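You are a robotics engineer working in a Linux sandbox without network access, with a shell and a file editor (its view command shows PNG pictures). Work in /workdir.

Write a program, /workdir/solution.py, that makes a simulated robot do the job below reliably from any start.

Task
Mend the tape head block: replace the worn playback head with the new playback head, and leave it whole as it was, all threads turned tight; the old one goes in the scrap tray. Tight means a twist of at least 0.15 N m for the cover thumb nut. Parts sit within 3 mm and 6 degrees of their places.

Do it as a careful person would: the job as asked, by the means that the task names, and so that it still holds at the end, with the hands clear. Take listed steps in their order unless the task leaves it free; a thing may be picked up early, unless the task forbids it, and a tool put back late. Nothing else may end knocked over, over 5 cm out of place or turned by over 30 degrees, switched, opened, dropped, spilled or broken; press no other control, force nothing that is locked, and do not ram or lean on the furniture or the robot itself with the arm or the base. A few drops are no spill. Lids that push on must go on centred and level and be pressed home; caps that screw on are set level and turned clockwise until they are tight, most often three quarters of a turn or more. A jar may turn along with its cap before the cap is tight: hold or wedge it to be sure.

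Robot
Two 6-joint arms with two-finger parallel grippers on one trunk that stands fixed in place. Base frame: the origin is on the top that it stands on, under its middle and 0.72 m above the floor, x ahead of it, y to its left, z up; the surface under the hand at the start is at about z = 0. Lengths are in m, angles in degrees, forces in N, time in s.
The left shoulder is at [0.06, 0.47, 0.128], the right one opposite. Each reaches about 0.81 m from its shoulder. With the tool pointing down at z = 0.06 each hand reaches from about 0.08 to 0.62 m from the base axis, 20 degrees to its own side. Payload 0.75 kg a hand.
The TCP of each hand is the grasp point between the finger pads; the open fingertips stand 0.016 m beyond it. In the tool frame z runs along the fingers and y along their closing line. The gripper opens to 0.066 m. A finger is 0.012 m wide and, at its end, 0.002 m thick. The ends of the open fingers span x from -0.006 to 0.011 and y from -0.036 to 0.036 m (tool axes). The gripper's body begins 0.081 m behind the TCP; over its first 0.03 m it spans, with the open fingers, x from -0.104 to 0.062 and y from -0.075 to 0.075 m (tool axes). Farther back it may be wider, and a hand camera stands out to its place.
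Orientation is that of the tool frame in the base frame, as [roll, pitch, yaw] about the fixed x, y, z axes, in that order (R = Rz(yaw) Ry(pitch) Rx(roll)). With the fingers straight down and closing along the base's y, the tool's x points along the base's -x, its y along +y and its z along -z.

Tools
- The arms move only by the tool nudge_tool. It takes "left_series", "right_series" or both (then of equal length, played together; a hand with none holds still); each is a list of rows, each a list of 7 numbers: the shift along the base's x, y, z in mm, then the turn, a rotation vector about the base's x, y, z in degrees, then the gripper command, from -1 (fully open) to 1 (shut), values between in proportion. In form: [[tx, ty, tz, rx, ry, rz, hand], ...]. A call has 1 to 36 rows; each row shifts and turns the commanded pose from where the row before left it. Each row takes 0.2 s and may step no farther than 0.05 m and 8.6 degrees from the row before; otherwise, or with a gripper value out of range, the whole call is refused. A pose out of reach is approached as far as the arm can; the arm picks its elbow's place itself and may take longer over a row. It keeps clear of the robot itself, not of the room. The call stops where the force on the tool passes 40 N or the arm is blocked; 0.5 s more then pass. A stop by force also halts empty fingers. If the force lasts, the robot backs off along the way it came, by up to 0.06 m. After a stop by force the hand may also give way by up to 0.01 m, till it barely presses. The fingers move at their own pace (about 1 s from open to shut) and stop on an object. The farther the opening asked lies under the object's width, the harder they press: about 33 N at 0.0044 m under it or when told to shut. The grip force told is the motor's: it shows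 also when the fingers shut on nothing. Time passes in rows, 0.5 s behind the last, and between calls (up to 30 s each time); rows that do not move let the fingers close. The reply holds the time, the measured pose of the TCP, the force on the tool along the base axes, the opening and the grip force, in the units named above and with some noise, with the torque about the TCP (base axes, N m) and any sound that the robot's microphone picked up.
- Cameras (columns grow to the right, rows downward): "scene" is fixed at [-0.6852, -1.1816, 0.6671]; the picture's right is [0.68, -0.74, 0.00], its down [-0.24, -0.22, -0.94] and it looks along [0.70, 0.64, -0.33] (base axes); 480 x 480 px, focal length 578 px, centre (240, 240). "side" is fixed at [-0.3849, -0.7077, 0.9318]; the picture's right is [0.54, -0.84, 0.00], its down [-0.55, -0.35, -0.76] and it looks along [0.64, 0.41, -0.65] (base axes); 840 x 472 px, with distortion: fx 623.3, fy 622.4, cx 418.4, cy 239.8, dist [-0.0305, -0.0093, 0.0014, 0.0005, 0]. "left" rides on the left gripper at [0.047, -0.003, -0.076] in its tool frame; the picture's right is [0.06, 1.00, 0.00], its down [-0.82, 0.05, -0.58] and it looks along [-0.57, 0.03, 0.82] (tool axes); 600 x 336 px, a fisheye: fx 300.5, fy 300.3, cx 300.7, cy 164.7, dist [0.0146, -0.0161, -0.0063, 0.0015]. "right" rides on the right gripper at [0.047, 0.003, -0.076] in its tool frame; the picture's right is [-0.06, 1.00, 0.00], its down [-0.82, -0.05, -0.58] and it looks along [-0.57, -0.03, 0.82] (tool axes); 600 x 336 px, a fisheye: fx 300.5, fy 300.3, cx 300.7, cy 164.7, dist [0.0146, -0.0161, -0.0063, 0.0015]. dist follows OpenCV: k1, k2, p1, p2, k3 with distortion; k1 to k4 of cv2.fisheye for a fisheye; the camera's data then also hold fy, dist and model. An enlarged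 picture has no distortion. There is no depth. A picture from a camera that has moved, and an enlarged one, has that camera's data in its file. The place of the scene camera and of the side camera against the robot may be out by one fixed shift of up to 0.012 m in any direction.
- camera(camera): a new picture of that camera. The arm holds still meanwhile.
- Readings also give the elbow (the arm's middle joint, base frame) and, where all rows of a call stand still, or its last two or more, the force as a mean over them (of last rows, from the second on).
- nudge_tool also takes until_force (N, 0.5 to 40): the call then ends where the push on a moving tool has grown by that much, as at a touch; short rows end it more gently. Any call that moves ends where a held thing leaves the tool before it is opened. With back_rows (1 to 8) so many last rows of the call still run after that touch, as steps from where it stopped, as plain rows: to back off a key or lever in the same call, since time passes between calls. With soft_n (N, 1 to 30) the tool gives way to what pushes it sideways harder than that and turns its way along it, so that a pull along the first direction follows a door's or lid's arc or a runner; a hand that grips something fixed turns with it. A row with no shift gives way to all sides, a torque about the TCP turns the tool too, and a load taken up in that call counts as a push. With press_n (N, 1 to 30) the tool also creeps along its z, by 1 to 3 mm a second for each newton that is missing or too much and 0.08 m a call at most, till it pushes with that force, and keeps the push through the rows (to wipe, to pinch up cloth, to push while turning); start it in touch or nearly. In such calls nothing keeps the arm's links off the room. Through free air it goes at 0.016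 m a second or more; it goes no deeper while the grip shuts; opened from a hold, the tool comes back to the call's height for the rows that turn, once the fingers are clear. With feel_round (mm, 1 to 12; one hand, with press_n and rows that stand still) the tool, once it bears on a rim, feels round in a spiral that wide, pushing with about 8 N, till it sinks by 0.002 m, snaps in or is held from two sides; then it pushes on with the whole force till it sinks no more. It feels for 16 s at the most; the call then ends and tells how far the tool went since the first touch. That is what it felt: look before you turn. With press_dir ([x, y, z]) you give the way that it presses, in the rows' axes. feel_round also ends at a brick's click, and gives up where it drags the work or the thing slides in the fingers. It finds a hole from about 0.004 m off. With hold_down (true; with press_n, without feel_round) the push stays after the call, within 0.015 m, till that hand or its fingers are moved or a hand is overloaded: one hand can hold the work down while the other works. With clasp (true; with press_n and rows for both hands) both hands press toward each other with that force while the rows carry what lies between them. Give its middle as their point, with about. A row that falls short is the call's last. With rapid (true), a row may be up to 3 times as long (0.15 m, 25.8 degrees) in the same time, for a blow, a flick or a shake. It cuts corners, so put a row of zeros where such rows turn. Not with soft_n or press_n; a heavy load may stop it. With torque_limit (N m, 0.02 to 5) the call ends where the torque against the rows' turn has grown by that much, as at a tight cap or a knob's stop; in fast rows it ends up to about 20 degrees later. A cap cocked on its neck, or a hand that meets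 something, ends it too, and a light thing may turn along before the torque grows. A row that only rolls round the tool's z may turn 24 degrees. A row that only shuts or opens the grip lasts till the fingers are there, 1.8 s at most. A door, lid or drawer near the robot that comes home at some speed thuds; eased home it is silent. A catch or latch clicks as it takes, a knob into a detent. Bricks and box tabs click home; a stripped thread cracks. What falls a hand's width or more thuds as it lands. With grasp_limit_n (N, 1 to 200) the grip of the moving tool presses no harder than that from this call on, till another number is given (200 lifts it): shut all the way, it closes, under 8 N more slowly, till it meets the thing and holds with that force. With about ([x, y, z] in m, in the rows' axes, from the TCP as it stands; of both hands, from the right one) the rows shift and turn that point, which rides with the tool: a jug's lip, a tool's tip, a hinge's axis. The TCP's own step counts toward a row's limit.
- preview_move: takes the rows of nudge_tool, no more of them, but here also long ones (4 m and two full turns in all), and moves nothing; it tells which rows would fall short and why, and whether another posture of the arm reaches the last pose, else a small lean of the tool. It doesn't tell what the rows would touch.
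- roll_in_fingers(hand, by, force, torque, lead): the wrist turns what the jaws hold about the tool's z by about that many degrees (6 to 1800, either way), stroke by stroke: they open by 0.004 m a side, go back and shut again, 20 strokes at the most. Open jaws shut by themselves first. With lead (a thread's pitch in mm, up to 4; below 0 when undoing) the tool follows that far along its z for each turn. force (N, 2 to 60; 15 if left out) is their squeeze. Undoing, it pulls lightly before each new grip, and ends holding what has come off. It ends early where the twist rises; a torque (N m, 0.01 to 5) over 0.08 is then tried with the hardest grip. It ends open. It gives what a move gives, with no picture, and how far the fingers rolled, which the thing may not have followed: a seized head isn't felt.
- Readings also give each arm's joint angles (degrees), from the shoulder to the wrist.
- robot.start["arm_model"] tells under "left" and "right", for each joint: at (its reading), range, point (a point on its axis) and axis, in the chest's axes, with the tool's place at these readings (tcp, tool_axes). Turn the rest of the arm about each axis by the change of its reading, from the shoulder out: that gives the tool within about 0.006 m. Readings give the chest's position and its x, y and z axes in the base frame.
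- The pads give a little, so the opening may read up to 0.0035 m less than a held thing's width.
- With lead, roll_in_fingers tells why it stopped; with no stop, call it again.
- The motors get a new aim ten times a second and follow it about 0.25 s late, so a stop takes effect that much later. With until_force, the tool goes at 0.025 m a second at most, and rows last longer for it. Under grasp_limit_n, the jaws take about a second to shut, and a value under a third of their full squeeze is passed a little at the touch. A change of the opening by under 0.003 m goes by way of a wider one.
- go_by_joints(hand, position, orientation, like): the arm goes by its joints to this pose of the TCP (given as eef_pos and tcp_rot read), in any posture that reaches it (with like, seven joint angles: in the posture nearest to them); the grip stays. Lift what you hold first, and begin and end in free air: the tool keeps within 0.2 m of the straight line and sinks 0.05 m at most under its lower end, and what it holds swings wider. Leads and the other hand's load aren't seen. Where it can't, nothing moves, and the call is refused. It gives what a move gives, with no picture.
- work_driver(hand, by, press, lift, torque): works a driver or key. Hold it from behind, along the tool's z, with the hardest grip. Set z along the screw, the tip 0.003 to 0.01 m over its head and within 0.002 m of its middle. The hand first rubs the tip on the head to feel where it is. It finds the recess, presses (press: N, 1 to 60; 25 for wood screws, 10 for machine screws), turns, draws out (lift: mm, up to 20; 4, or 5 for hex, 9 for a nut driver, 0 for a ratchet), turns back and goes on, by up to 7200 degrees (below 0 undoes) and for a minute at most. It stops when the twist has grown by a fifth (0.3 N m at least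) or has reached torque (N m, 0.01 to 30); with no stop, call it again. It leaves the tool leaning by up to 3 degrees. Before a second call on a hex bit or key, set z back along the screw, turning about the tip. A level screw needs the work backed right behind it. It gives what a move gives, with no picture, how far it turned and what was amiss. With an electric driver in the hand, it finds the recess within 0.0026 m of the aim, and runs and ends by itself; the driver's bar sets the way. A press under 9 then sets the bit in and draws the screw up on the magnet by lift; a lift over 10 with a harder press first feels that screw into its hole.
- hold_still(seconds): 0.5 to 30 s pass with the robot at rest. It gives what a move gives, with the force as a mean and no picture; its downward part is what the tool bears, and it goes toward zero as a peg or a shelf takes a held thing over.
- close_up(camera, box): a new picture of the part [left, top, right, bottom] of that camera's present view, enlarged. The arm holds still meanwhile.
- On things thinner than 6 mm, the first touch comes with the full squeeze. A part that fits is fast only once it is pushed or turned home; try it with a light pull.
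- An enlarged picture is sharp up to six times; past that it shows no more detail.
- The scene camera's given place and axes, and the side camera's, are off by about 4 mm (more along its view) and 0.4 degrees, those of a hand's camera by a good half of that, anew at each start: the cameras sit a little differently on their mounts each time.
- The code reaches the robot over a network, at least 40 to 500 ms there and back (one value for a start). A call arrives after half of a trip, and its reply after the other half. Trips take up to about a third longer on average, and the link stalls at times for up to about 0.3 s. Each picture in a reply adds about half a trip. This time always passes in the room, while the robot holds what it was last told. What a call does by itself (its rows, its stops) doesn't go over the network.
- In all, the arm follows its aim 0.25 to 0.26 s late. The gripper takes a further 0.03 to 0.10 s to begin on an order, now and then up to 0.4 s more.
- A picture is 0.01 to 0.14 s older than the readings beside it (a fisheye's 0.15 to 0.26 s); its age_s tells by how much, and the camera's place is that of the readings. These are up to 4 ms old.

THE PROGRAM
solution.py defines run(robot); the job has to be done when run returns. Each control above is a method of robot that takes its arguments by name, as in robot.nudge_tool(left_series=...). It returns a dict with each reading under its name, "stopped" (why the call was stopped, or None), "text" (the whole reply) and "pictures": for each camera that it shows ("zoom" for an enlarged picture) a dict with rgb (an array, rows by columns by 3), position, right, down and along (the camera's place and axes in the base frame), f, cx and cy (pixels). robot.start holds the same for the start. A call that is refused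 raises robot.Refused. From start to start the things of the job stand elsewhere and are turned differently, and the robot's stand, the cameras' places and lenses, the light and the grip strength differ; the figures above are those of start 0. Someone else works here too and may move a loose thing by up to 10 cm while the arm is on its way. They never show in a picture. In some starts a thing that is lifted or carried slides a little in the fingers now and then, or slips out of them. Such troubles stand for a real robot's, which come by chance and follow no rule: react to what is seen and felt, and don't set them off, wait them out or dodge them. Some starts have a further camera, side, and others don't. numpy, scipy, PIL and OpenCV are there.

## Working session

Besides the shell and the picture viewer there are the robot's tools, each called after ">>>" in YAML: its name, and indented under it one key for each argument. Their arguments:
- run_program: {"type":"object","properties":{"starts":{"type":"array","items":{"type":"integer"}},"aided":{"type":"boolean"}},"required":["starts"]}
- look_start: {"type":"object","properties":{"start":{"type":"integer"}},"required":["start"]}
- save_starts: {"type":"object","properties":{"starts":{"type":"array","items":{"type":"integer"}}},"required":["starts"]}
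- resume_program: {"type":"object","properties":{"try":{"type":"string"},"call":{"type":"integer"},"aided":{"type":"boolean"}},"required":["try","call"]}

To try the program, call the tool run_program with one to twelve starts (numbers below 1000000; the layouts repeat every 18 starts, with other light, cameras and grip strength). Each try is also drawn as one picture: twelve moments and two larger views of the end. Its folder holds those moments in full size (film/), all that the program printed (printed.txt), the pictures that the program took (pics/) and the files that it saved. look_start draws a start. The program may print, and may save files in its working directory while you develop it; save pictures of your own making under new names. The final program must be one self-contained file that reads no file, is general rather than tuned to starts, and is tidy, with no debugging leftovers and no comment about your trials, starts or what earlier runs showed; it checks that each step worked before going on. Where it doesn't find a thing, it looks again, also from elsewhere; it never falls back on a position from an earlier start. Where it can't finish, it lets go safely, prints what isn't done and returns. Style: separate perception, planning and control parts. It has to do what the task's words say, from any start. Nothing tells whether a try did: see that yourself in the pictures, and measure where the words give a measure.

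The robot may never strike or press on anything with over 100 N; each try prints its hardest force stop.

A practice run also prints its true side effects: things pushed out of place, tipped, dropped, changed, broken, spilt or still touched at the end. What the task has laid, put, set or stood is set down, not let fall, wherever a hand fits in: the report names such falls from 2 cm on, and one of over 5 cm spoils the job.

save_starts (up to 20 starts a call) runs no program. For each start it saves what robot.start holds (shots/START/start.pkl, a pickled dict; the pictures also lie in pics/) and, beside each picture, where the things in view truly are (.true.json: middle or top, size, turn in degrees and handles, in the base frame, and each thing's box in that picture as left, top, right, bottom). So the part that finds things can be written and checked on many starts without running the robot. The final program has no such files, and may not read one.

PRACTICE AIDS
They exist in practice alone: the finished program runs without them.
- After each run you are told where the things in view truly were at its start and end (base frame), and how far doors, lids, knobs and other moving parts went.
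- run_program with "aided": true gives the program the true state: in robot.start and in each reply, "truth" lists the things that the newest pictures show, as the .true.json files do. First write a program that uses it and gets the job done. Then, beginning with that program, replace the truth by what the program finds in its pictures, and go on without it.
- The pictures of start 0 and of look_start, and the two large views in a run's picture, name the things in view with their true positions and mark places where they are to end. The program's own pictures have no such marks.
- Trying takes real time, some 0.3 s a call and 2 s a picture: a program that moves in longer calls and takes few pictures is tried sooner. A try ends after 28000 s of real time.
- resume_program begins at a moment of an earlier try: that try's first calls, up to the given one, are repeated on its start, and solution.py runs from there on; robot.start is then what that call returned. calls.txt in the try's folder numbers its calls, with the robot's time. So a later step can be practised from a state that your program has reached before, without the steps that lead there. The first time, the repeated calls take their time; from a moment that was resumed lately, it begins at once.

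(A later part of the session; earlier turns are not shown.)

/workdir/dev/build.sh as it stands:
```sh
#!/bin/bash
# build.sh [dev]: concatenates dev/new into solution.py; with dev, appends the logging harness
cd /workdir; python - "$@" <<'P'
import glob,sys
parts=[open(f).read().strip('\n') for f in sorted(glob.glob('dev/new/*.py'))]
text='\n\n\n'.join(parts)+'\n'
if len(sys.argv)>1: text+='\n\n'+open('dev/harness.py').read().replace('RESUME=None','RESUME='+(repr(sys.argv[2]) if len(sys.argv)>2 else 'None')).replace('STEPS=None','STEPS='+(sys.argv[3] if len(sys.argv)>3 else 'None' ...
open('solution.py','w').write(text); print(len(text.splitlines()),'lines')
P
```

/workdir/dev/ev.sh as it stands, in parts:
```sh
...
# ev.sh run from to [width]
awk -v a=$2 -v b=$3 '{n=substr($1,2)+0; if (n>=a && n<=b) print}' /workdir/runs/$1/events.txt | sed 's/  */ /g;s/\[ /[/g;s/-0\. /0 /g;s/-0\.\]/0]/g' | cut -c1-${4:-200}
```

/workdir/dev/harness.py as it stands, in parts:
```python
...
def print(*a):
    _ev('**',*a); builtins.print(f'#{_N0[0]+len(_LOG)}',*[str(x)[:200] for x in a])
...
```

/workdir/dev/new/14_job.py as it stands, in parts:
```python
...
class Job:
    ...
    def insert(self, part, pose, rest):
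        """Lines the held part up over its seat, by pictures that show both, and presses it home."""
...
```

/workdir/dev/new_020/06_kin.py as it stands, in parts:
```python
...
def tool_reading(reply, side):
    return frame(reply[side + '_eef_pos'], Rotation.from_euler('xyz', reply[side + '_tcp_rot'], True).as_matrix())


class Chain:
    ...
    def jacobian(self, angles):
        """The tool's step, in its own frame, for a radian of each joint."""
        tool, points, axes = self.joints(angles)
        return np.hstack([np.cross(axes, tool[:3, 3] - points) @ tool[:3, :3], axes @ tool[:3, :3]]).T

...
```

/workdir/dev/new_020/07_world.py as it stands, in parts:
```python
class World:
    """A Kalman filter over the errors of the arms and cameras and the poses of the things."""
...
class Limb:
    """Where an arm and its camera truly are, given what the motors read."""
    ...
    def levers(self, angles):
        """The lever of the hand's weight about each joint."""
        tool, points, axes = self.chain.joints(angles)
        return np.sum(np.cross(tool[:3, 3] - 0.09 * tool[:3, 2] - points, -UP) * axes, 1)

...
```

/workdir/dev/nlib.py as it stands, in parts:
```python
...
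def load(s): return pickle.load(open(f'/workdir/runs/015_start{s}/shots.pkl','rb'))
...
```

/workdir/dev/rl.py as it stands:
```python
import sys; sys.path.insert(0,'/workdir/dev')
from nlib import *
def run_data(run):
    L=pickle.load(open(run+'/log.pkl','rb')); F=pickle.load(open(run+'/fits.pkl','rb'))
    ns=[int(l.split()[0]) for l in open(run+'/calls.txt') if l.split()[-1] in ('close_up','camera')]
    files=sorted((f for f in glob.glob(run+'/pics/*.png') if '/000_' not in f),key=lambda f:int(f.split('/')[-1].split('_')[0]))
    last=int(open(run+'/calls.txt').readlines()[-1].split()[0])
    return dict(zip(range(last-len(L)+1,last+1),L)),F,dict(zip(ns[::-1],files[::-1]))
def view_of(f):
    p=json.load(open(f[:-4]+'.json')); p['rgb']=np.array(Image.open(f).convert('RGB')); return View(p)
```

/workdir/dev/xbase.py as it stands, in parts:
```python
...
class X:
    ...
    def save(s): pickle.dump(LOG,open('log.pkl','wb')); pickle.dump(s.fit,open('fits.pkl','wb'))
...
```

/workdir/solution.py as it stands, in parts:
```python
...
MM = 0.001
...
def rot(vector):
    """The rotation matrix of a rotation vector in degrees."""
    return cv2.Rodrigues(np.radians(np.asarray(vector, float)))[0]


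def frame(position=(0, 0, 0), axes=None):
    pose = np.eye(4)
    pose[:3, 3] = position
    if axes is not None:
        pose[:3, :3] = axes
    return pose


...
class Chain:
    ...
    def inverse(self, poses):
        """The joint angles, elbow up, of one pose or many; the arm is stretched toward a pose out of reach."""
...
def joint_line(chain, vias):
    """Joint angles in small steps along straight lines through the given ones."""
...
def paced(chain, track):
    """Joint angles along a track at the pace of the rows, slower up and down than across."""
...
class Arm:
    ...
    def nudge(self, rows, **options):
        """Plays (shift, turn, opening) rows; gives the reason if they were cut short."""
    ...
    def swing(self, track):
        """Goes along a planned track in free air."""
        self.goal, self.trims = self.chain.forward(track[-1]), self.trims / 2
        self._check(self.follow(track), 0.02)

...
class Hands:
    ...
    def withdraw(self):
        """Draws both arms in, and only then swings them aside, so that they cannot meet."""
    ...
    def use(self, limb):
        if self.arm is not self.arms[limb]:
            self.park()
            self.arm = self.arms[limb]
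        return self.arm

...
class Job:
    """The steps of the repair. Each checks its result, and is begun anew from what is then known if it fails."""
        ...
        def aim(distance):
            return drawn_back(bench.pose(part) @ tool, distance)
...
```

```bash
cd /workdir; dev/build.sh; cat >> solution.py <<'E'


def run(robot):
    import pickle
    np.set_printoptions(precision=2, suppress=True, linewidth=200)
    job = Job(robot); job.hands.withdraw(); f = open('events.txt', 'w', buffering=1)
    arm = job.hands.use(job.planner.limbs[0]); ch = arm.chain; R = job.link
    Z = np.zeros(3)
    def show(tag):
        c = ch.inverse(arm.aim); J = np.delete(R.readings['left_joint angles'], 2)
        print('%-14s' % tag, 'q-cmd', (arm.angles - c)[[1, 2, 4]], 'J-cmd', (J - c)[[1, 2, 4]], file=f)
    def rows(L):
        arm.nudge([(np.array(s, float) * MM, np.array(t, float), arm.opening) for s, t in L])
        for s, t in L: arm.aim = frame(arm.aim[:3, 3] + np.array(s) * MM, rot(t) @ arm.aim[:3, :3])
    base = np.array([-41, 44.5, 44, 0, 88, -11.0]); u = rot((0, 0, -41))[:, 0]
    arm.swing(paced(ch, joint_line(ch, [arm.angles, base]))); show('swing')
    for name, dither in (('z', lambda a: [([0, 0, a], Z), ([0, 0, -a], Z)]), ('roll', lambda a: [(Z, [0, 0, a]), (Z, [0, 0, -a])])):
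        for way in (-1, 1):
            rows([(way * u * -40, Z)] + [(Z, Z)] * 2); show('away')
            rows([(way * u * 40, Z)] + [(Z, Z)] * 2); show('back %d' % way)
            rows([(Z, Z)] * 10); show('still')
            for a in (0.03, 0.2, 0.6, 1.5, 4):
                rows(dither(a) * 5 + [(Z, Z)]); show('%s %.2f' % (name, a))
    for way in (-1, 1):
        rows([(way * u * -40, Z)] + [(Z, Z)] * 2); show('away')
        for k in range(8): rows([(way * u * 5, Z)] + [(Z, Z)] * 2); show('creep %d' % way)
    rows([(-u * 20, Z)] + [(Z, Z)] * 2); show('away')
    for k in range(12): rows([(u * 1, Z)] + [(Z, Z)] * 2); show('mm out')
    for k in range(12): rows([(-u * 1, Z)] + [(Z, Z)] * 2); show('mm in')
E
```

```text
2104 lines
```

>>> run_program:
  starts: [9]
  aided: true

```text
start 9: the program ran to its end; ended at 143 s after 83 calls; force stops 0; side effects: none; picture: runs/026_start9/film.png
truly, at the start (base frame, m): head block plate middle [0.32, -0.02, 0.037], turned 32.0 degrees; tape guide middle [0.274, -0.097, 0.032], turned 32.0 degrees; tape guide middle [0.41, -0.013, 0.032], turned 32.0 degrees; hum shield middle [0.361, 0.005, 0.037], turned 32.0 degrees; head cover middle [0.32, -0.02, 0.067], turned 32.0 degrees; erase head middle [0.279, -0.045, 0.035], turned 32.0 degrees; record head middle [0.32, -0.02, 0.035], turned 32.0 degrees; playback head middle [0.388, 0.182, 0.011], turned 163.0 degrees; cover thumb nut middle [0.245, -0.066, 0.069], turned 32.0 degrees; cover thumb nut middle [0.395, 0.026, 0.069], turned 32.0 degrees; worn playback head middle [0.361, 0.005, 0.035], turned 32.0 degrees; scrap top [0.172, 0.137, 0.004], turned 96.0 degrees; spare head board middle [0.431, 0.256, 0.009], turned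 50.0 degrees; scrap tray middle [0.172, 0.137, 0.011], turned 96.0 degrees
truly, at the end (base frame, m): head block plate middle [0.32, -0.02, 0.037], turned 32.0 degrees; tape guide middle [0.274, -0.097, 0.032], turned 32.0 degrees; tape guide middle [0.41, -0.013, 0.032], turned 32.0 degrees; hum shield middle [0.361, 0.005, 0.037], turned 32.0 degrees; head cover middle [0.32, -0.02, 0.067], turned 32.0 degrees; erase head middle [0.279, -0.045, 0.035], turned 32.0 degrees; record head middle [0.32, -0.02, 0.035], turned 32.0 degrees; playback head middle [0.388, 0.182, 0.011], turned 163.0 degrees; cover thumb nut middle [0.245, -0.066, 0.069], turned 32.0 degrees; cover thumb nut middle [0.395, 0.026, 0.069], turned 32.0 degrees; worn playback head middle [0.361, 0.005, 0.035], turned 32.0 degrees; scrap top [0.172, 0.137, 0.004], turned 96.0 degrees; spare head board middle [0.431, 0.256, 0.009], turned 50.0 degrees; scrap tray middle [0.172, 0.137, 0.011], turned 96.0 degrees
```

```bash
cd /workdir; cat runs/026_start9/events.txt
```

```text
swing          q-cmd [ 0.76  1.44 -0.5 ] J-cmd [ 0.91  1.13 -0.3 ]
away           q-cmd [0.41 2.45 0.16] J-cmd [1.12 0.88 0.98]
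back -1        q-cmd [-15.91  35.4  -16.38] J-cmd [-15.97  35.47 -16.42]
still          q-cmd [-16.07  35.6  -16.52] J-cmd [-16.07  35.57 -16.42]
z 0.03         q-cmd [-16.15  35.61 -16.45] J-cmd [-16.17  35.67 -16.42]
z 0.20         q-cmd [-16.36  35.62 -16.46] J-cmd [-16.27  35.47 -16.22]
z 0.60         q-cmd [-16.35  35.55 -16.31] J-cmd [-16.37  35.47 -16.22]
z 1.50         q-cmd [-16.44  35.37 -16.23] J-cmd [-16.37  35.27 -16.12]
z 4.00         q-cmd [-16.52  35.27 -16.14] J-cmd [-16.47  35.17 -16.02]
away           q-cmd [-7.29 16.74 -6.55] J-cmd [-7.22 16.7  -6.5 ]
back 1         q-cmd [-17.87  34.81 -15.96] J-cmd [-17.97  34.87 -16.02]
still          q-cmd [-17.91  34.85 -16.08] J-cmd [-17.87  34.77 -15.92]
z 0.03         q-cmd [-17.85  34.74 -16.03] J-cmd [-17.87  34.67 -15.92]
z 0.20         q-cmd [-17.85  35.19 -16.17] J-cmd [-17.77  35.07 -16.02]
z 0.60         q-cmd [-17.79  35.37 -16.31] J-cmd [-17.77  35.27 -16.12]
z 1.50         q-cmd [-17.82  35.56 -16.38] J-cmd [-17.77  35.47 -16.22]
z 4.00         q-cmd [-17.7   35.17 -15.89] J-cmd [-17.77  35.27 -15.92]
away           q-cmd [-5.51 10.53 -3.65] J-cmd [-5.18  9.88 -3.22]
back -1        q-cmd [-16.33  35.4  -16.47] J-cmd [-16.27  35.37 -16.42]
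still          q-cmd [-16.45  36.   -16.55] J-cmd [-16.37  35.87 -16.52]
roll 0.03      q-cmd [-16.57  35.69 -16.42] J-cmd [-16.47  35.57 -16.32]
roll 0.20      q-cmd [-16.56  35.44 -16.28] J-cmd [-16.57  35.47 -16.22]
roll 0.60      q-cmd [-16.73  35.61 -16.37] J-cmd [-16.67  35.47 -16.22]
roll 1.50      q-cmd [-16.81  35.68 -16.46] J-cmd [-16.67  35.47 -16.22]
roll 4.00      q-cmd [-16.77  35.83 -16.39] J-cmd [-16.77  35.77 -16.32]
away           q-cmd [-7.97 17.78 -6.85] J-cmd [-7.92 17.7  -6.8 ]
back 1         q-cmd [-18.88  36.73 -16.84] J-cmd [-18.87  36.67 -16.82]
still          q-cmd [-18.89  36.73 -16.92] J-cmd [-18.77  36.57 -16.82]
roll 0.03      q-cmd [-18.4   35.94 -16.52] J-cmd [-18.37  35.77 -16.42]
roll 0.20      q-cmd [-18.14  35.36 -16.2 ] J-cmd [-18.07  35.27 -16.12]
roll 0.60      q-cmd [-18.07  35.39 -16.23] J-cmd [-18.07  35.27 -16.12]
roll 1.50      q-cmd [-17.86  34.94 -15.91] J-cmd [-17.87  34.97 -15.92]
roll 4.00      q-cmd [-17.84  35.24 -16.37] J-cmd [-17.87  35.27 -16.32]
away           q-cmd [-4.53  8.83 -3.02] J-cmd [-4.38  8.58 -2.82]
creep -1       q-cmd [-6.15 15.89 -6.71] J-cmd [-6.14 15.78 -6.67]
creep -1       q-cmd [-8.64 21.1  -9.33] J-cmd [-8.69 21.18 -9.32]
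creep -1       q-cmd [-10.87  25.5  -11.5 ] J-cmd [-10.74  25.28 -11.37]
creep -1       q-cmd [-12.68  28.93 -13.12] J-cmd [-12.68  28.98 -13.12]
creep -1       q-cmd [-14.51  32.42 -14.88] J-cmd [-14.43  32.28 -14.77]
creep -1       q-cmd [-15.99  35.42 -16.4 ] J-cmd [-16.07  35.48 -16.43]
creep -1       q-cmd [-17.58  38.47 -17.86] J-cmd [-17.61  38.48 -17.89]
creep -1       q-cmd [-15.88  34.95 -16.04] J-cmd [-15.87  34.87 -15.92]
away           q-cmd [-7.23 16.35 -6.3 ] J-cmd [-7.22 16.3  -6.3 ]
creep 1        q-cmd [-8.74 18.16 -7.3 ] J-cmd [-8.79 18.2  -7.33]
creep 1        q-cmd [-10.38  19.38  -8.  ] J-cmd [-10.35  19.28  -7.96]
creep 1        q-cmd [-10.78  20.3   -8.72] J-cmd [-10.72  20.2   -8.6 ]
creep 1        q-cmd [-11.46  21.5   -9.24] J-cmd [-11.44  21.42  -9.21]
creep 1        q-cmd [-12.33  23.42 -10.19] J-cmd [-12.37  23.37 -10.13]
creep 1        q-cmd [-13.1  25.  -11. ] J-cmd [-13.12  25.07 -11.08]
creep 1        q-cmd [-14.62  28.23 -12.71] J-cmd [-14.66  28.37 -12.74]
creep 1        q-cmd [-18.41  35.87 -16.57] J-cmd [-18.37  35.87 -16.52]
away           q-cmd [-9.03 20.84 -8.87] J-cmd [-9.04 20.82 -8.81]
mm out         q-cmd [-9.51 21.64 -9.29] J-cmd [-9.53 21.53 -9.23]
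mm out         q-cmd [-9.96 22.17 -9.69] J-cmd [-9.92 22.06 -9.47]
mm out         q-cmd [-10.36  22.66  -9.78] J-cmd [-10.33  22.61  -9.71]
mm out         q-cmd [-10.81  22.97  -9.93] J-cmd [-10.74  22.88  -9.86]
mm out         q-cmd [-11.3   23.52 -10.31] J-cmd [-11.27  23.37 -10.23]
mm out         q-cmd [-11.68  23.57 -10.29] J-cmd [-11.71  23.59 -10.21]
mm out         q-cmd [-12.09  23.72 -10.42] J-cmd [-12.16  23.73 -10.4 ]
mm out         q-cmd [-12.58  24.17 -10.6 ] J-cmd [-12.63  24.21 -10.61]
mm out         q-cmd [-13.02  24.98 -11.16] J-cmd [-13.01  24.82 -11.03]
mm out         q-cmd [-13.27  25.54 -11.37] J-cmd [-13.22  25.47 -11.38]
mm out         q-cmd [-13.61  26.17 -11.76] J-cmd [-13.54  25.97 -11.65]
mm out         q-cmd [-13.93  26.66 -11.93] J-cmd [-13.89  26.61 -11.84]
mm in          q-cmd [-13.29  25.49 -11.3 ] J-cmd [-13.24  25.47 -11.35]
mm in          q-cmd [-12.73  24.88 -11.06] J-cmd [-12.72  24.87 -10.98]
mm in          q-cmd [-12.24  24.01 -10.66] J-cmd [-12.21  24.02 -10.53]
mm in          q-cmd [-11.77  23.66 -10.48] J-cmd [-11.73  23.61 -10.41]
mm in          q-cmd [-11.18  23.02 -10.12] J-cmd [-11.26  23.13 -10.2 ]
mm in          q-cmd [-10.87  22.94 -10.15] J-cmd [-10.81  22.79 -10.01]
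mm in          q-cmd [-10.43  22.68  -9.92] J-cmd [-10.37  22.57  -9.83]
mm in          q-cmd [-10.04  22.41  -9.63] J-cmd [-9.94 22.38 -9.66]
mm in          q-cmd [-9.64 22.04 -9.47] J-cmd [-9.63 22.01 -9.41]
mm in          q-cmd [-9.4  21.54 -9.21] J-cmd [-9.42 21.56 -9.17]
mm in          q-cmd [-9.3  21.28 -9.04] J-cmd [-9.33 21.23 -8.93]
mm in          q-cmd [-9.3  21.2  -9.06] J-cmd [-9.24 21.12 -8.91]
```

```bash
cd /workdir; cat dev/k3.py | head -20; cat > dev/k5.py <<'E'
import sys; sys.path.insert(0,'/workdir/dev')
from k3 import *
def series(run):
    L,F,file=run_data('runs/'+run); s=int(run.split('start')[1])
    start=pickle.load(open(f'/workdir/shots/{s%18}/start.pkl','rb')); w=World(); out=[]
    for side in ('left','right'):
        limb=Limb(side,start,w); aim=None
        for i,(n,k,r) in L.items():
            if 'time' not in r: continue
            T=tool_reading(r,side); q=limb.chain.inverse(T); moved=False
            if n=='go_by_joints' and k['hand']==side: aim=frame(k['position'],Rotation.from_euler('xyz',k['orientation'],True).as_matrix())
            elif side+'_series' in k and aim is not None:
                moved=True
                for row in k[side+'_series']: aim=frame(aim[:3,3]+np.array(row[:3])*MM,rot(row[3:6])@aim[:3,:3])
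            if aim is None: continue
            c=limb.chain.inverse(aim); R=T[:3,:3]
            wr=np.hstack([R.T@r[side+'_contact_force'],R.T@r[side+'_wrist_torque']])
            tau=-limb.chain.jacobian(q).T@wr
            out.append((i,side=='left',r['time'],moved,*q,*(c-q),*tau,*limb.levers(q),r[side+'_finger_gap']))
    return np.array(out)
if __name__=='__main__':
    A=np.vstack([series(r) for r in sys.argv[1:]]); np.save('/tmp/k5.npy',A)
    q,d,tau,lev=A[:,4:10],A[:,10:16],A[:,16:22],A[:,22:28]
    for name,m in (('near',(q[:,2]>90)),('mid',(q[:,2]>60)&(q[:,2]<90)),('far',q[:,2]<60)):
        m=m&(A[:,3]>0)&(np.abs(d).max(1)<5)
        for j in range(6):
            X=np.column_stack([np.degrees(tau[m,j]),lev[m,j],np.ones(m.sum())]); b=np.linalg.lstsq(X,d[m,j],rcond=None)[0]
            print(name,m.sum(),'j',j+1,'K %.0f'%(1/b[0]),'lev %.2f c %.2f'%tuple(b[1:]),'sd cmd-q %.2f tau %.2f resid %.2f'%(d[m,j].std(),tau[m,j].std(),(d[m,j]-X@b).std()))
E
python dev/k5.py 024_start1 024_start9 024_start3 024_start11
```

```text
import sys; sys.path.insert(0,'/workdir/dev')
from rl import *
def moves(run):
    L,F,file=run_data(run); s=int(run.split('start')[1])
    start=pickle.load(open(f'/workdir/shots/{s%18}/start.pkl','rb')); w=World(); out=[]
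    for side in ('left','right'):
        limb=Limb(side,start,w); aim=None; q0=None
        for i,(n,k,r) in L.items():
            if 'time' not in r: continue
            q=limb.chain.inverse(tool_reading(r,side)); aims=[]
            if n=='go_by_joints' and k['hand']==side: aim=frame(k['position'],Rotation.from_euler('xyz',k['orientation'],True).as_matrix())
            elif side+'_series' in k and aim is not None:
                aims=[aim]
                for row in k[side+'_series']: aim=frame(aim[:3,3]+np.array(row[:3])*MM,rot(row[3:6])@aim[:3,:3]); aims.append(aim)
                if r['stopped'] or 'out of reach' in r['text'] or 'press_n' in k: aim=None; aims=[]
            if len(aims)>2 and 'grasp_limit_n' not in k and 'until_force' not in k:
                C=limb.chain.inverse(np.array(aims)); out.append(dict(side=side,i=i,q0=q0,q=q,C=C,lev=limb.levers(q),gap=r[side+'_finger_gap'],t=r['time']))
            q0=q
    return out
if __name__=='__main__':
near 681 j 1 K -1246 lev 0.00 c 0.07 sd cmd-q 0.18 tau 0.22 resid 0.18
near 681 j 2 K 397 lev -2.80 c -0.00 sd cmd-q 0.31 tau 0.66 resid 0.20
near 681 j 3 K 1320 lev -0.32 c -0.15 sd cmd-q 0.21 tau 0.88 resid 0.20
near 681 j 4 K 547 lev -6.24 c 0.00 sd cmd-q 0.15 tau 0.12 resid 0.14
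near 681 j 5 K 305 lev -3.79 c -0.11 sd cmd-q 0.24 tau 0.41 resid 0.21
near 681 j 6 K 11 lev 0.00 c 0.13 sd cmd-q 0.41 tau 0.05 resid 0.32
mid 625 j 1 K -4293 lev 0.00 c 0.05 sd cmd-q 0.09 tau 0.29 resid 0.09
mid 625 j 2 K 1031 lev -3.60 c 0.40 sd cmd-q 0.26 tau 0.82 resid 0.22
mid 625 j 3 K -4643 lev 2.29 c -1.01 sd cmd-q 0.33 tau 1.26 resid 0.33
mid 625 j 4 K 448 lev -3.43 c -0.01 sd cmd-q 0.12 tau 0.12 resid 0.12
mid 625 j 5 K 371 lev -2.82 c -0.02 sd cmd-q 0.33 tau 0.68 resid 0.31
mid 625 j 6 K 14 lev 0.00 c 0.07 sd cmd-q 0.34 tau 0.04 resid 0.29
far 248 j 1 K 3710 lev 0.00 c -0.01 sd cmd-q 0.09 tau 0.32 resid 0.09
far 248 j 2 K 1159 lev -12.42 c 5.25 sd cmd-q 0.41 tau 1.36 resid 0.36
far 248 j 3 K -1087 lev 3.65 c -1.15 sd cmd-q 0.65 tau 1.90 resid 0.65
far 248 j 4 K 409 lev -4.47 c -0.02 sd cmd-q 0.11 tau 0.11 resid 0.10
far 248 j 5 K 440 lev -8.73 c -0.23 sd cmd-q 0.47 tau 1.27 resid 0.44
far 248 j 6 K 17 lev -0.00 c 0.02 sd cmd-q 0.25 tau 0.04 resid 0.21
```

```bash
cd /workdir; for s in 1 9; do echo == $s; grep -E "descend|feel|\*\*|plan" runs/024_start$s/events.txt | sed 's/  */ /g;s/\[ /[/g;s/grip z.*\] q/q/' | cut -c1-230; done
```

```text
== 1
#90 t263 plan first nut right final [336. -152. 0.] yaw60 up1.00 q [49. 23. 100. 0. 58. -11.] cpu2.6
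#99 t278 plan first nut right final [336. -152. 0.] yaw60 up1.00 q [49. 23. 100. 0. 57. -11.] cpu2.7
#105 t290 descend 0.0 0.3,0.6,6.0 -0.3,0.5,1.3 -0.7,0.3,1.3 F [5, 2, -1]
#144 t426 plan second nut left final [264. 208. 0.] yaw60 up1.00 q [-52. 9. 121. 0. 50. 8.] cpu2.6
#156 t447 plan second nut left final [264. 208. 0.] yaw60 up1.00 q [-52. 9. 122. 0. 49. 8.] cpu2.5
#163 t460 descend 0.0 0.2,0.3,7.7 0.1,0.0,3.0 -0.4,0.0,-1.1 -0.8,-0.1,-1.5 F [-3, 2, 7, 0]
#165 t464 plan cover left final [588. 280. 0.] yaw120 up1.00 q [-20. 50. 50. 0. 80. 40.] cpu0.2
#176 t480 plan cover left final [588. 280. 0.] yaw120 up1.00 q [-20. 50. 50. -0. 80. 40.] cpu0.2
#182 t490 descend 0.0 -0.4,-0.6,4.5 -1.0,-0.0,-0.0 -1.9,0.6,-0.4 F [-3, 3, -3]
#184 t493 plan hum shield left final [264. 316. 0.] yaw30 up1.00 q [-37. -6. 136. 0. 51. 23.] cpu1.2
#193 t508 plan hum shield left final [264. 316. 0.] yaw30 up1.00 q [-37. -7. 136. -0. 51. 23.] cpu1.2
#201 t522 descend 0.0 -0.9,0.0,7.8 -0.1,0.2,4.2 -1.0,-0.2,0.7 -1.9,0.6,-1.1 -2.2,0.3,-1.3 F [-3, -2, 1, 10, 0]
#203 t525 plan worn head left final [121.1 176.3 4. ] yaw1 up1.00 q [-78. 2. 127. -0. 51. 11.] cpu0.1
#211 t535 plan worn head left final [121.1 176.3 4. ] yaw1 up1.00 q [-78. 2. 127. 0. 52. 11.] cpu0.1
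#219 t549 descend 0.0 -0.4,0.5,8.6 -0.4,0.4,5.2 -0.2,0.2,1.5 -1.3,0.5,-0.3 -2.0,0.6,-0.5 F [-1, -2, 5, 13, 2]
#227 t568 plan new head left final [354.8 86.5 18.8] yaw72 up1.00 q [-52. 31. 79. -0. 70. -34.] cpu0.1
#238 t590 plan new head left final [354.8 86.4 18.8] yaw72 up1.00 q [-52. 31. 79. 0. 70. -34.] cpu0.0
#247 t604 descend 0 0.3,-0.1,9.1 0.3,-0.1,5.6 0.3,-0.2,3.3 0.3,-0.2,0.5 0.2,-0.3,0.4 F [2, 2, 4, 4, -2]
#253 t614 plan hum shield left final [355.3 86.6 16.8] yaw72 up1.00 q [-52. 30. 79. -0. 71. -34.] cpu0.1
#263 t630 plan hum shield left final [355.3 86.6 16.8] yaw72 up1.00 q [-52. 30. 79. 0. 71. -34.] cpu0.0
#283 t663 descend 0 -1.2,-0.8,38.0 -0.3,-0.2,29.9 0.0,-0.1,21.7 -1.0,-1.1,17.6 -0.4,-0.6,10.0 0.1,0.1,2.1 0.1,-0.5,1.1 0.1,-0.4,1.1 F [-3, -3, -2, -1, -2, 7, 7, -1]
#289 t673 plan cover left final [340.5 40.9 57.9] yaw72 up1.00 q [-57. 35. 67. -0. 79. 51.] cpu0.0
#301 t691 plan cover left final [340.4 40.9 57.9] yaw72 up1.00 q [-57. 35. 66. -0. 79. 51.] cpu0.0
#317 t716 descend 0 0.3,1.4,21.5 -1.3,1.9,18.0 -1.4,1.9,17.3 -1.4,1.7,17.2 F [0, 4, -1, -3]
#319 t718 descend 7 -1.1,1.7,17.3 -0.7,1.1,18.5 F [-3, -2]
#321 t727 feel ['the left tool went since the first touch: [-0.0015, 0.0043, -0.0162]']
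#323 t729 descend 0 -0.0,0.0,1.0 -0.1,0.0,1.0 F [5, 5]
#329 t740 plan first nut right final [313.8 -43.3 61.9] yaw57 up1.00 q [59. 32. 72. 0. 77. 2.] cpu0.2
#341 t762 plan first nut right final [313.8 -43.3 61.9] yaw57 up1.00 q [59. 32. 72. 0. 76. 2.] cpu0.1
#357 t786 descend 0 0.6,-0.7,9.4 1.3,0.2,4.2 -0.2,0.4,-1.3 -0.2,0.4,-1.4 F [-2, -1, 1, -2]
#408 t931 ** The first nut is tight: 0.33 N m.
#408 t931 plan second nut left final [368.5 124.6 61.8] yaw72 up1.00 q [-48. 25. 83. -0. 72. 0.] cpu0.2
#419 t953 plan second nut left final [368.4 124.6 61.8] yaw72 up1.00 q [-48. 25. 84. -0. 71. 0.] cpu0.1
#428 t966 descend 0 -0.1,-0.1,9.8 -1.4,0.0,7.1 -0.2,-0.2,5.8 0.2,-0.1,1.2 -0.3,-0.1,0.9 F [4, 2, -5, 7, -1]
#474 t1103 ** The second nut is tight: 0.26 N m.
#474 t1103 ** The head block is mended.
== 9
#78 t232 plan first nut right final [300. -188. 0.] yaw30 up1.00 q [50. 15. 112. 0. 53. -10.] cpu1.8
#90 t251 plan first nut right final [300. -188. 0.] yaw30 up1.00 q [50. 15. 112. 0. 53. -10.] cpu1.9
#96 t261 descend 0.0 0.8,0.0,5.5 2.4,0.3,0.6 0.7,-0.1,0.8 F [2, 15, 5]
#138 t398 plan second nut left final [480. 100. 0.] yaw60 up1.00 q [-41. 50. 51. 0. 79. -11.] cpu1.8
#147 t412 plan second nut left final [480. 100. 0.] yaw60 up1.00 q [-41. 50. 51. 0. 79. -11.] cpu1.7
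#154 t424 descend 0.0 0.9,0.7,7.0 -0.2,0.5,2.8 -0.7,0.7,1.7 -3.9,0.2,4.9 F [-2, -1, 2, 0]
#154 t424 ** Could not take off the second nut yet: the second nut met something above the table.
#155 t426 plan second nut left final [552. 208. 0.] yaw90 up1.00 q [-28. 49. 52. 0. 78. -28.] cpu1.7
#161 t436 descend 0.0 0.4,0.3,4.0 -0.3,-1.0,0.6 -0.7,-1.2,0.5 F [0, 2, -2]
#163 t439 plan cover right final [156. -224. 0.] yaw90 up1.00 q [69. -2. 136. 0. 46. -21.] cpu0.1
#176 t463 plan cover right final [156. -224. 0.] yaw90 up1.00 q [69. -2. 135. -0. 47. -21.] cpu0.1
#183 t474 descend 0.0 1.7,-0.2,6.7 2.3,0.4,2.7 1.1,-0.0,0.4 0.8,-0.1,0.2 F [-3, 0, 11, 3]
#185 t477 plan hum shield left final [264. 280. 0.] yaw60 up1.00 q [-43. -2. 131. 0. 52. -13.] cpu0.7
#196 t499 plan hum shield left final [264. 280. 0.] yaw60 up1.00 q [-43. -2. 131. -0. 52. -13.] cpu0.8
#204 t513 descend 0.0 -0.3,0.0,8.8 1.2,0.9,5.7 0.2,0.6,2.5 -1.3,0.4,2.1 -1.6,0.4,2.1 F [-2, -2, 7, 4, -3]
#206 t516 plan worn head left final [168.6 138. 4. ] yaw6 up1.00 q [-72. 10. 116. -0. 54. 12.] cpu0.1
#217 t531 plan worn head left final [168.5 138.1 4. ] yaw6 up1.00 q [-72. 10. 116. 0. 55. 12.] cpu0.1
#223 t540 descend 0.0 -0.1,0.6,8.1 2.4,0.5,1.6 -0.4,0.9,0.6 F [-3, 10, 0]
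#231 t558 plan new head left halt [300. 172. 0.] yaw90 up1.00 q [-38. 36. 85. -23. 92. -32.] cpu0.8
#243 t578 plan new head left halt [300. 172. 0.] yaw90 up1.00 q [-38. 36. 85. -24. 93. -32.] cpu0.9
#249 t590 descend 0.0 5.1,1.8,4.9 0.7,0.7,0.4 -0.8,0.1,-0.2 F [-1, 6, 3]
#257 t610 plan new head left final [358.5 7.9 19. ] yaw32 up1.00 q [-57. 46. 53. 0. 82. 1.] cpu0.1
#266 t623 plan new head left final [358.4 7.9 19. ] yaw32 up1.00 q [-57. 46. 52. 0. 82. 1.] cpu0.0
#283 t649 descend 0 0.4,0.4,12.2 -0.6,-0.0,5.8 -0.6,0.4,2.6 -0.3,-0.0,-1.5 -0.3,-0.1,-1.5 F [-2, 8, -1, 0, 6]
#289 t658 plan hum shield left final [359.2 8.1 17. ] yaw32 up1.00 q [-57. 45. 52. 0. 83. 1.] cpu0.1
#298 t672 plan hum shield left final [359.1 8.1 17. ] yaw32 up1.00 q [-57. 45. 51. 0. 83. 1.] cpu0.0
#319 t704 descend 0 0.3,-0.2,37.5 1.1,-0.4,31.8 1.1,-0.9,26.1 -0.7,-0.9,24.7 0.9,-0.8,15.6 -0.7,-1.0,9.0 0.2,0.2,3.4 0.5,0.2,-0.8 -0.5,0.2,1.6 F [-3, -4, -3, -2, 1, -2, -1, -2, -3]
#321 t706 descend 7 -0.4,0.1,2.9 -0.2,0.1,0.5 F [-2, -3]
#327 t716 plan cover right final [318.4 -17.6 58. ] yaw32 up1.00 q [60. 37. 63. -0. 80. 28.] cpu0.1
#339 t739 plan cover right final [318.4 -17.6 58. ] yaw32 up1.00 q [60. 37. 63. -0. 80. 28.] cpu0.0
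#341 t742 ** Could not fit the cover yet: stopped in row 8 (right hand): the held thing left the tool; the commanded pose is now the measured one.
#359 t776 plan cover right final [318.5 -17.6 58. ] yaw32 up1.00 q [60. 37. 63. -0. 80. 28.] cpu0.0
#369 t791 plan cover right final [318.6 -17.5 58. ] yaw32 up1.00 q [60. 37. 63. -0. 80. 28.] cpu0.0
#384 t814 descend 0 0.6,0.5,18.4 -1.3,0.6,16.5 -1.6,0.7,16.4 F [-3, 1, -3]
#386 t816 descend 7 -1.5,0.8,16.8 -2.0,1.0,16.5 F [0, -2]
#388 t828 feel ['the right tool went since the first touch: [-0.0037, -0.0039, -0.0163]']
#390 t830 descend 0 -0.0,0.0,0.2 -0.7,-0.1,1.5 F [-4, -3]
#396 t842 plan first nut right final [244.5 -62.3 61.9] yaw62 up1.00 q [66. 22. 88. -0. 70. -26.] cpu0.2
#405 t855 plan first nut right final [244.4 -62.4 61.9] yaw62 up1.00 q [66. 22. 87. -0. 71. -26.] cpu0.1
#419 t876 descend 0 -0.2,0.2,9.2 0.4,0.1,2.0 -0.0,0.0,-0.6 -0.0,-0.0,-0.6 F [-2, 4, 9, 2]
#464 t1004 ** The first nut is tight: 0.27 N m.
#464 t1004 plan second nut left final [393.8 30.1 62.1] yaw2 up1.00 q [-53. 45. 48. 0. 87. 35.] cpu0.2
#484 t1039 plan second nut left final [393.6 30.1 62.1] yaw2 up1.00 q [-53. 45. 47. -0. 88. 35.] cpu0.0
#499 t1062 descend 0 -0.8,1.2,11.6 -1.5,2.3,10.0 -1.3,1.3,10.2 F [2, -3, -4]
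#501 t1065 descend 7 -3.3,2.9,16.1 -1.8,1.8,16.7 F [-4, -4]
#503 t1073 feel ['the left tool went since the first touch: [-0.0038, 0.003, -0.0066]']
#505 t1075 descend 0 0.1,-0.0,-1.2 -0.0,0.1,-1.4 F [4, 5]
#563 t1223 ** The second nut is tight: 0.31 N m.
#563 t1223 ** The head block is mended.
```

```bash
cd /workdir; for r in runs/02[0-4]_*; do echo -n "$r settle calls: "; grep " settle" $r/events.txt 2>/dev/null | awk '{printf "%s ", $4}' | cut -c1-200; echo; done; grep -h "descend" runs/024_start3/events.txt runs/024_start11/events.txt runs/022_start17/events.txt | sed 's/  */ /g' | cut -c1-200
```

```text
runs/020_start0 settle calls: 2 0 1 1 1 5 0 1 0 0 2 2 1 1 1 0 0 2 1 0 2 0 0 2 0 0 0 0 1 0 2 1 0 6 1 3 2 0 0 3 0 7 8 1 3 1 2 1 2 1 4 2 1 1 1 1 1 

runs/020_start13 settle calls: 3 1 3 1 0 1 0 3 0 0 0 0 1 1 1 0 0 0 0 0 2 1 0 1 0 0 1 0 0 0 1 0 4 2 0 0 3 3 1 1 0 8 4 0 1 1 1 1 3 1 4 1 0 1 1 2 1 

runs/020_start17 settle calls: 1 0 2 2 2 3 0 1 0 0 5 1 1 1 5 5 0 1 0 0 3 1 0 1 3 0 4 0 0 1 0 3 2 2 6 4 2 2 8 1 0 3 1 0 1 1 1 2 2 0 2 1 0 3 2 1 0 

runs/020_start3 settle calls: 3 0 4 0 3 2 1 2 2 0 0 0 1 3 1 5 0 0 2 0 1 0 0 3 0 0 1 0 0 2 2 0 1 1 0 2 0 7 3 1 

runs/021_start1 settle calls: 
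runs/021_start3 settle calls: 
runs/022_start17 settle calls: 
runs/022_start3 settle calls: 
runs/023_start0 settle calls: 
runs/024_start1 settle calls: 1 1 2 2 4 1 5 0 1 0 0 2 2 1 2 4 1 3 3 0 1 0 0 0 3 0 0 2 0 8 3 1 8 3 0 8 6 1 5 0 1 2 1 1 0 2 0 2 5 1 1 

runs/024_start11 settle calls: 1 0 0 3 2 0 0 1 0 1 0 1 1 2 2 1 4 0 0 0 2 0 0 0 0 0 2 1 1 0 6 1 0 2 0 1 4 5 0 4 0 3 2 4 1 1 2 0 0 1 1 3 2 2 1 

runs/024_start3 settle calls: 0 0 2 0 2 0 0 1 0 1 0 0 1 0 1 0 2 0 1 0 2 0 2 0 2 1 5 0 2 0 3 3 0 0 1 1 8 2 2 5 2 3 3 1 5 1 5 0 3 4 1 3 4 2 5 

runs/024_start9 settle calls: 1 1 0 2 0 0 2 4 0 1 0 4 4 4 1 0 1 0 2 2 2 0 3 0 2 2 1 0 8 1 0 8 2 1 1 1 8 1 0 6 0 0 2 2 3 0 8 3 8 1 2 5 5 5 5 

#92 t267 descend 0.0 0.3,0.6,7.4 0.5,-0.8,1.1 -1.8,-0.7,-0.8 F [-1, 6, -1]
#140 t411 descend 0.0 0.6,0.4,8.8 -0.5,-0.6,6.3 0.2,-0.2,3.1 -0.4,-0.4,1.3 -0.9,-0.5,1.1 F [-1, -2, 2, 7, 2]
#159 t439 descend 0.0 0.3,-1.1,8.1 0.2,-0.5,4.8 0.9,-0.8,2.0 -0.1,-1.0,-0.1 -0.4,-1.2,-0.4 F [-2, -1, 2, 15, 2]
#180 t475 descend 0.0 -0.2,-0.3,8.9 -0.6,-0.4,7.1 -0.9,-0.6,4.5 -0.1,-1.0,1.0 -1.2,-0.0,-0.1 -1.6,0.2,-0.1 F [-2, -2, -4, 2, 5, -1]
#198 t505 descend 0.0 0.4,-0.1,7.6 0.3,-0.4,0.6 -0.9,-1.1,0.6 F [1, 4, 1]
#218 t540 descend 0.0 1.3,-0.1,6.8 1.8,-0.0,-0.1 0.4,0.2,-0.6 F [-2, 7, 0]
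#248 t602 descend 0.0 5.3,-0.1,6.2 3.2,-0.1,3.9 1.3,-0.5,0.9 -0.6,-0.0,0.7 -0.6,-0.0,0.5 F [0, -2, 2, 5, 0]
#278 t656 descend 0 -0.2,0.2,10.1 0.1,-0.2,6.8 -0.1,0.1,4.7 0.1,0.1,3.8 0.2,0.1,2.3 F [-1, 2, 5, 3, -5]
#280 t658 descend 7 0.1,-0.1,2.4 0.2,0.2,0.2 F [0, -5]
#311 t706 descend 0 0.1,0.2,37.7 0.2,-0.5,32.7 -0.2,0.7,26.7 0.6,-0.5,20.5 0.1,0.6,15.5 -0.1,0.9,9.9 -0.1,0.5,6.9 -0.3,0.3,1.3 -0.3,0.4,-0.8 -0.3,0.4,-0.8 F [-1, -2, -3, -1, -1, 3, -3, 8, 6, -1]
#344 t757 descend 0 -0.8,-1.4,19.9 -0.8,-0.1,15.3 -0.7,-0.6,7.0 0.3,0.3,0.4 -0.5,-0.6,-0.1 F [-1, -2, -3, 9, -2]
#374 t802 descend 0 -0.0,-0.2,10.1 0.1,0.3,0.8 -0.5,0.3,0.4 F [-3, 7, -2]
#448 t974 descend 0 0.2,-0.2,8.9 -0.0,-0.6,3.5 -0.0,0.6,-0.8 -0.1,0.6,-1.0 F [-2, 0, 6, -8]
#108 t327 descend 0.0 1.5,0.4,8.0 -0.6,-0.1,2.4 0.0,0.2,-0.8 -0.4,0.4,-0.9 F [-1, -1, 7, 1]
#165 t492 descend 0.0 -0.9,-0.1,8.5 -0.3,0.3,6.8 0.4,-0.7,4.3 0.3,-0.5,2.6 0.6,-0.8,0.8 0.3,-0.8,0.7 F [-1, -1, -2, -3, 6, -1]
#182 t521 descend 0.0 0.2,0.1,4.2 0.4,-0.0,-0.9 -1.2,0.5,-1.0 F [-2, 3, -1]
#203 t560 descend 0.0 0.8,-0.8,10.4 0.2,-0.1,7.6 0.8,-1.4,2.9 -0.4,-0.8,0.6 -1.9,-0.3,0.4 F [-2, -2, -1, -1, -2]
#220 t592 descend 0.0 -0.4,-0.3,6.7 0.8,-0.6,0.9 -1.0,-0.9,0.3 F [-3, 7, 2]
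#251 t663 descend 0.0 0.6,0.6,8.4 -0.0,0.4,6.4 1.1,0.4,4.0 0.0,-1.4,1.6 -0.1,-1.3,1.3 F [-1, 1, 0, 9, 2]
#278 t718 descend 0.0 5.1,-1.1,6.0 1.9,-1.0,4.2 1.3,-0.7,1.4 -0.9,0.6,1.1 -0.7,0.8,0.6 F [1, 0, 3, 13, 6]
#311 t781 descend 0 -0.2,-0.3,9.8 -0.4,1.4,7.0 -0.5,1.2,5.6 -0.6,0.7,3.1 -0.5,0.8,1.3 -0.4,0.7,1.3 F [8, 2, 1, 6, 10, 1]
#340 t826 descend 0 -0.1,0.0,36.6 -0.2,-1.5,30.8 -0.4,-0.2,25.2 -0.8,-0.4,19.8 -0.7,-1.0,14.3 -0.4,-0.4,8.4 -0.5,-0.5,1.1 -0.4,0.3,-0.6 F [-1, -1, -2, -3, -1, -2, 7, -3]
#368 t874 descend 0 0.1,0.2,19.2 0.9,-0.8,10.4 1.1,-1.1,0.7 -0.8,-0.1,0.2 F [-1, -4, 0, 1]
#399 t922 descend 0 -0.0,0.0,8.6 1.0,0.2,3.4 0.5,-0.2,0.9 0.5,-0.2,0.9 F [0, -1, 5, 5]
#464 t1086 descend 0 0.2,-0.3,9.6 0.3,-0.7,4.4 -0.3,0.0,-0.2 -0.4,-0.1,-0.3 F [0, -5, 4, -4]
```

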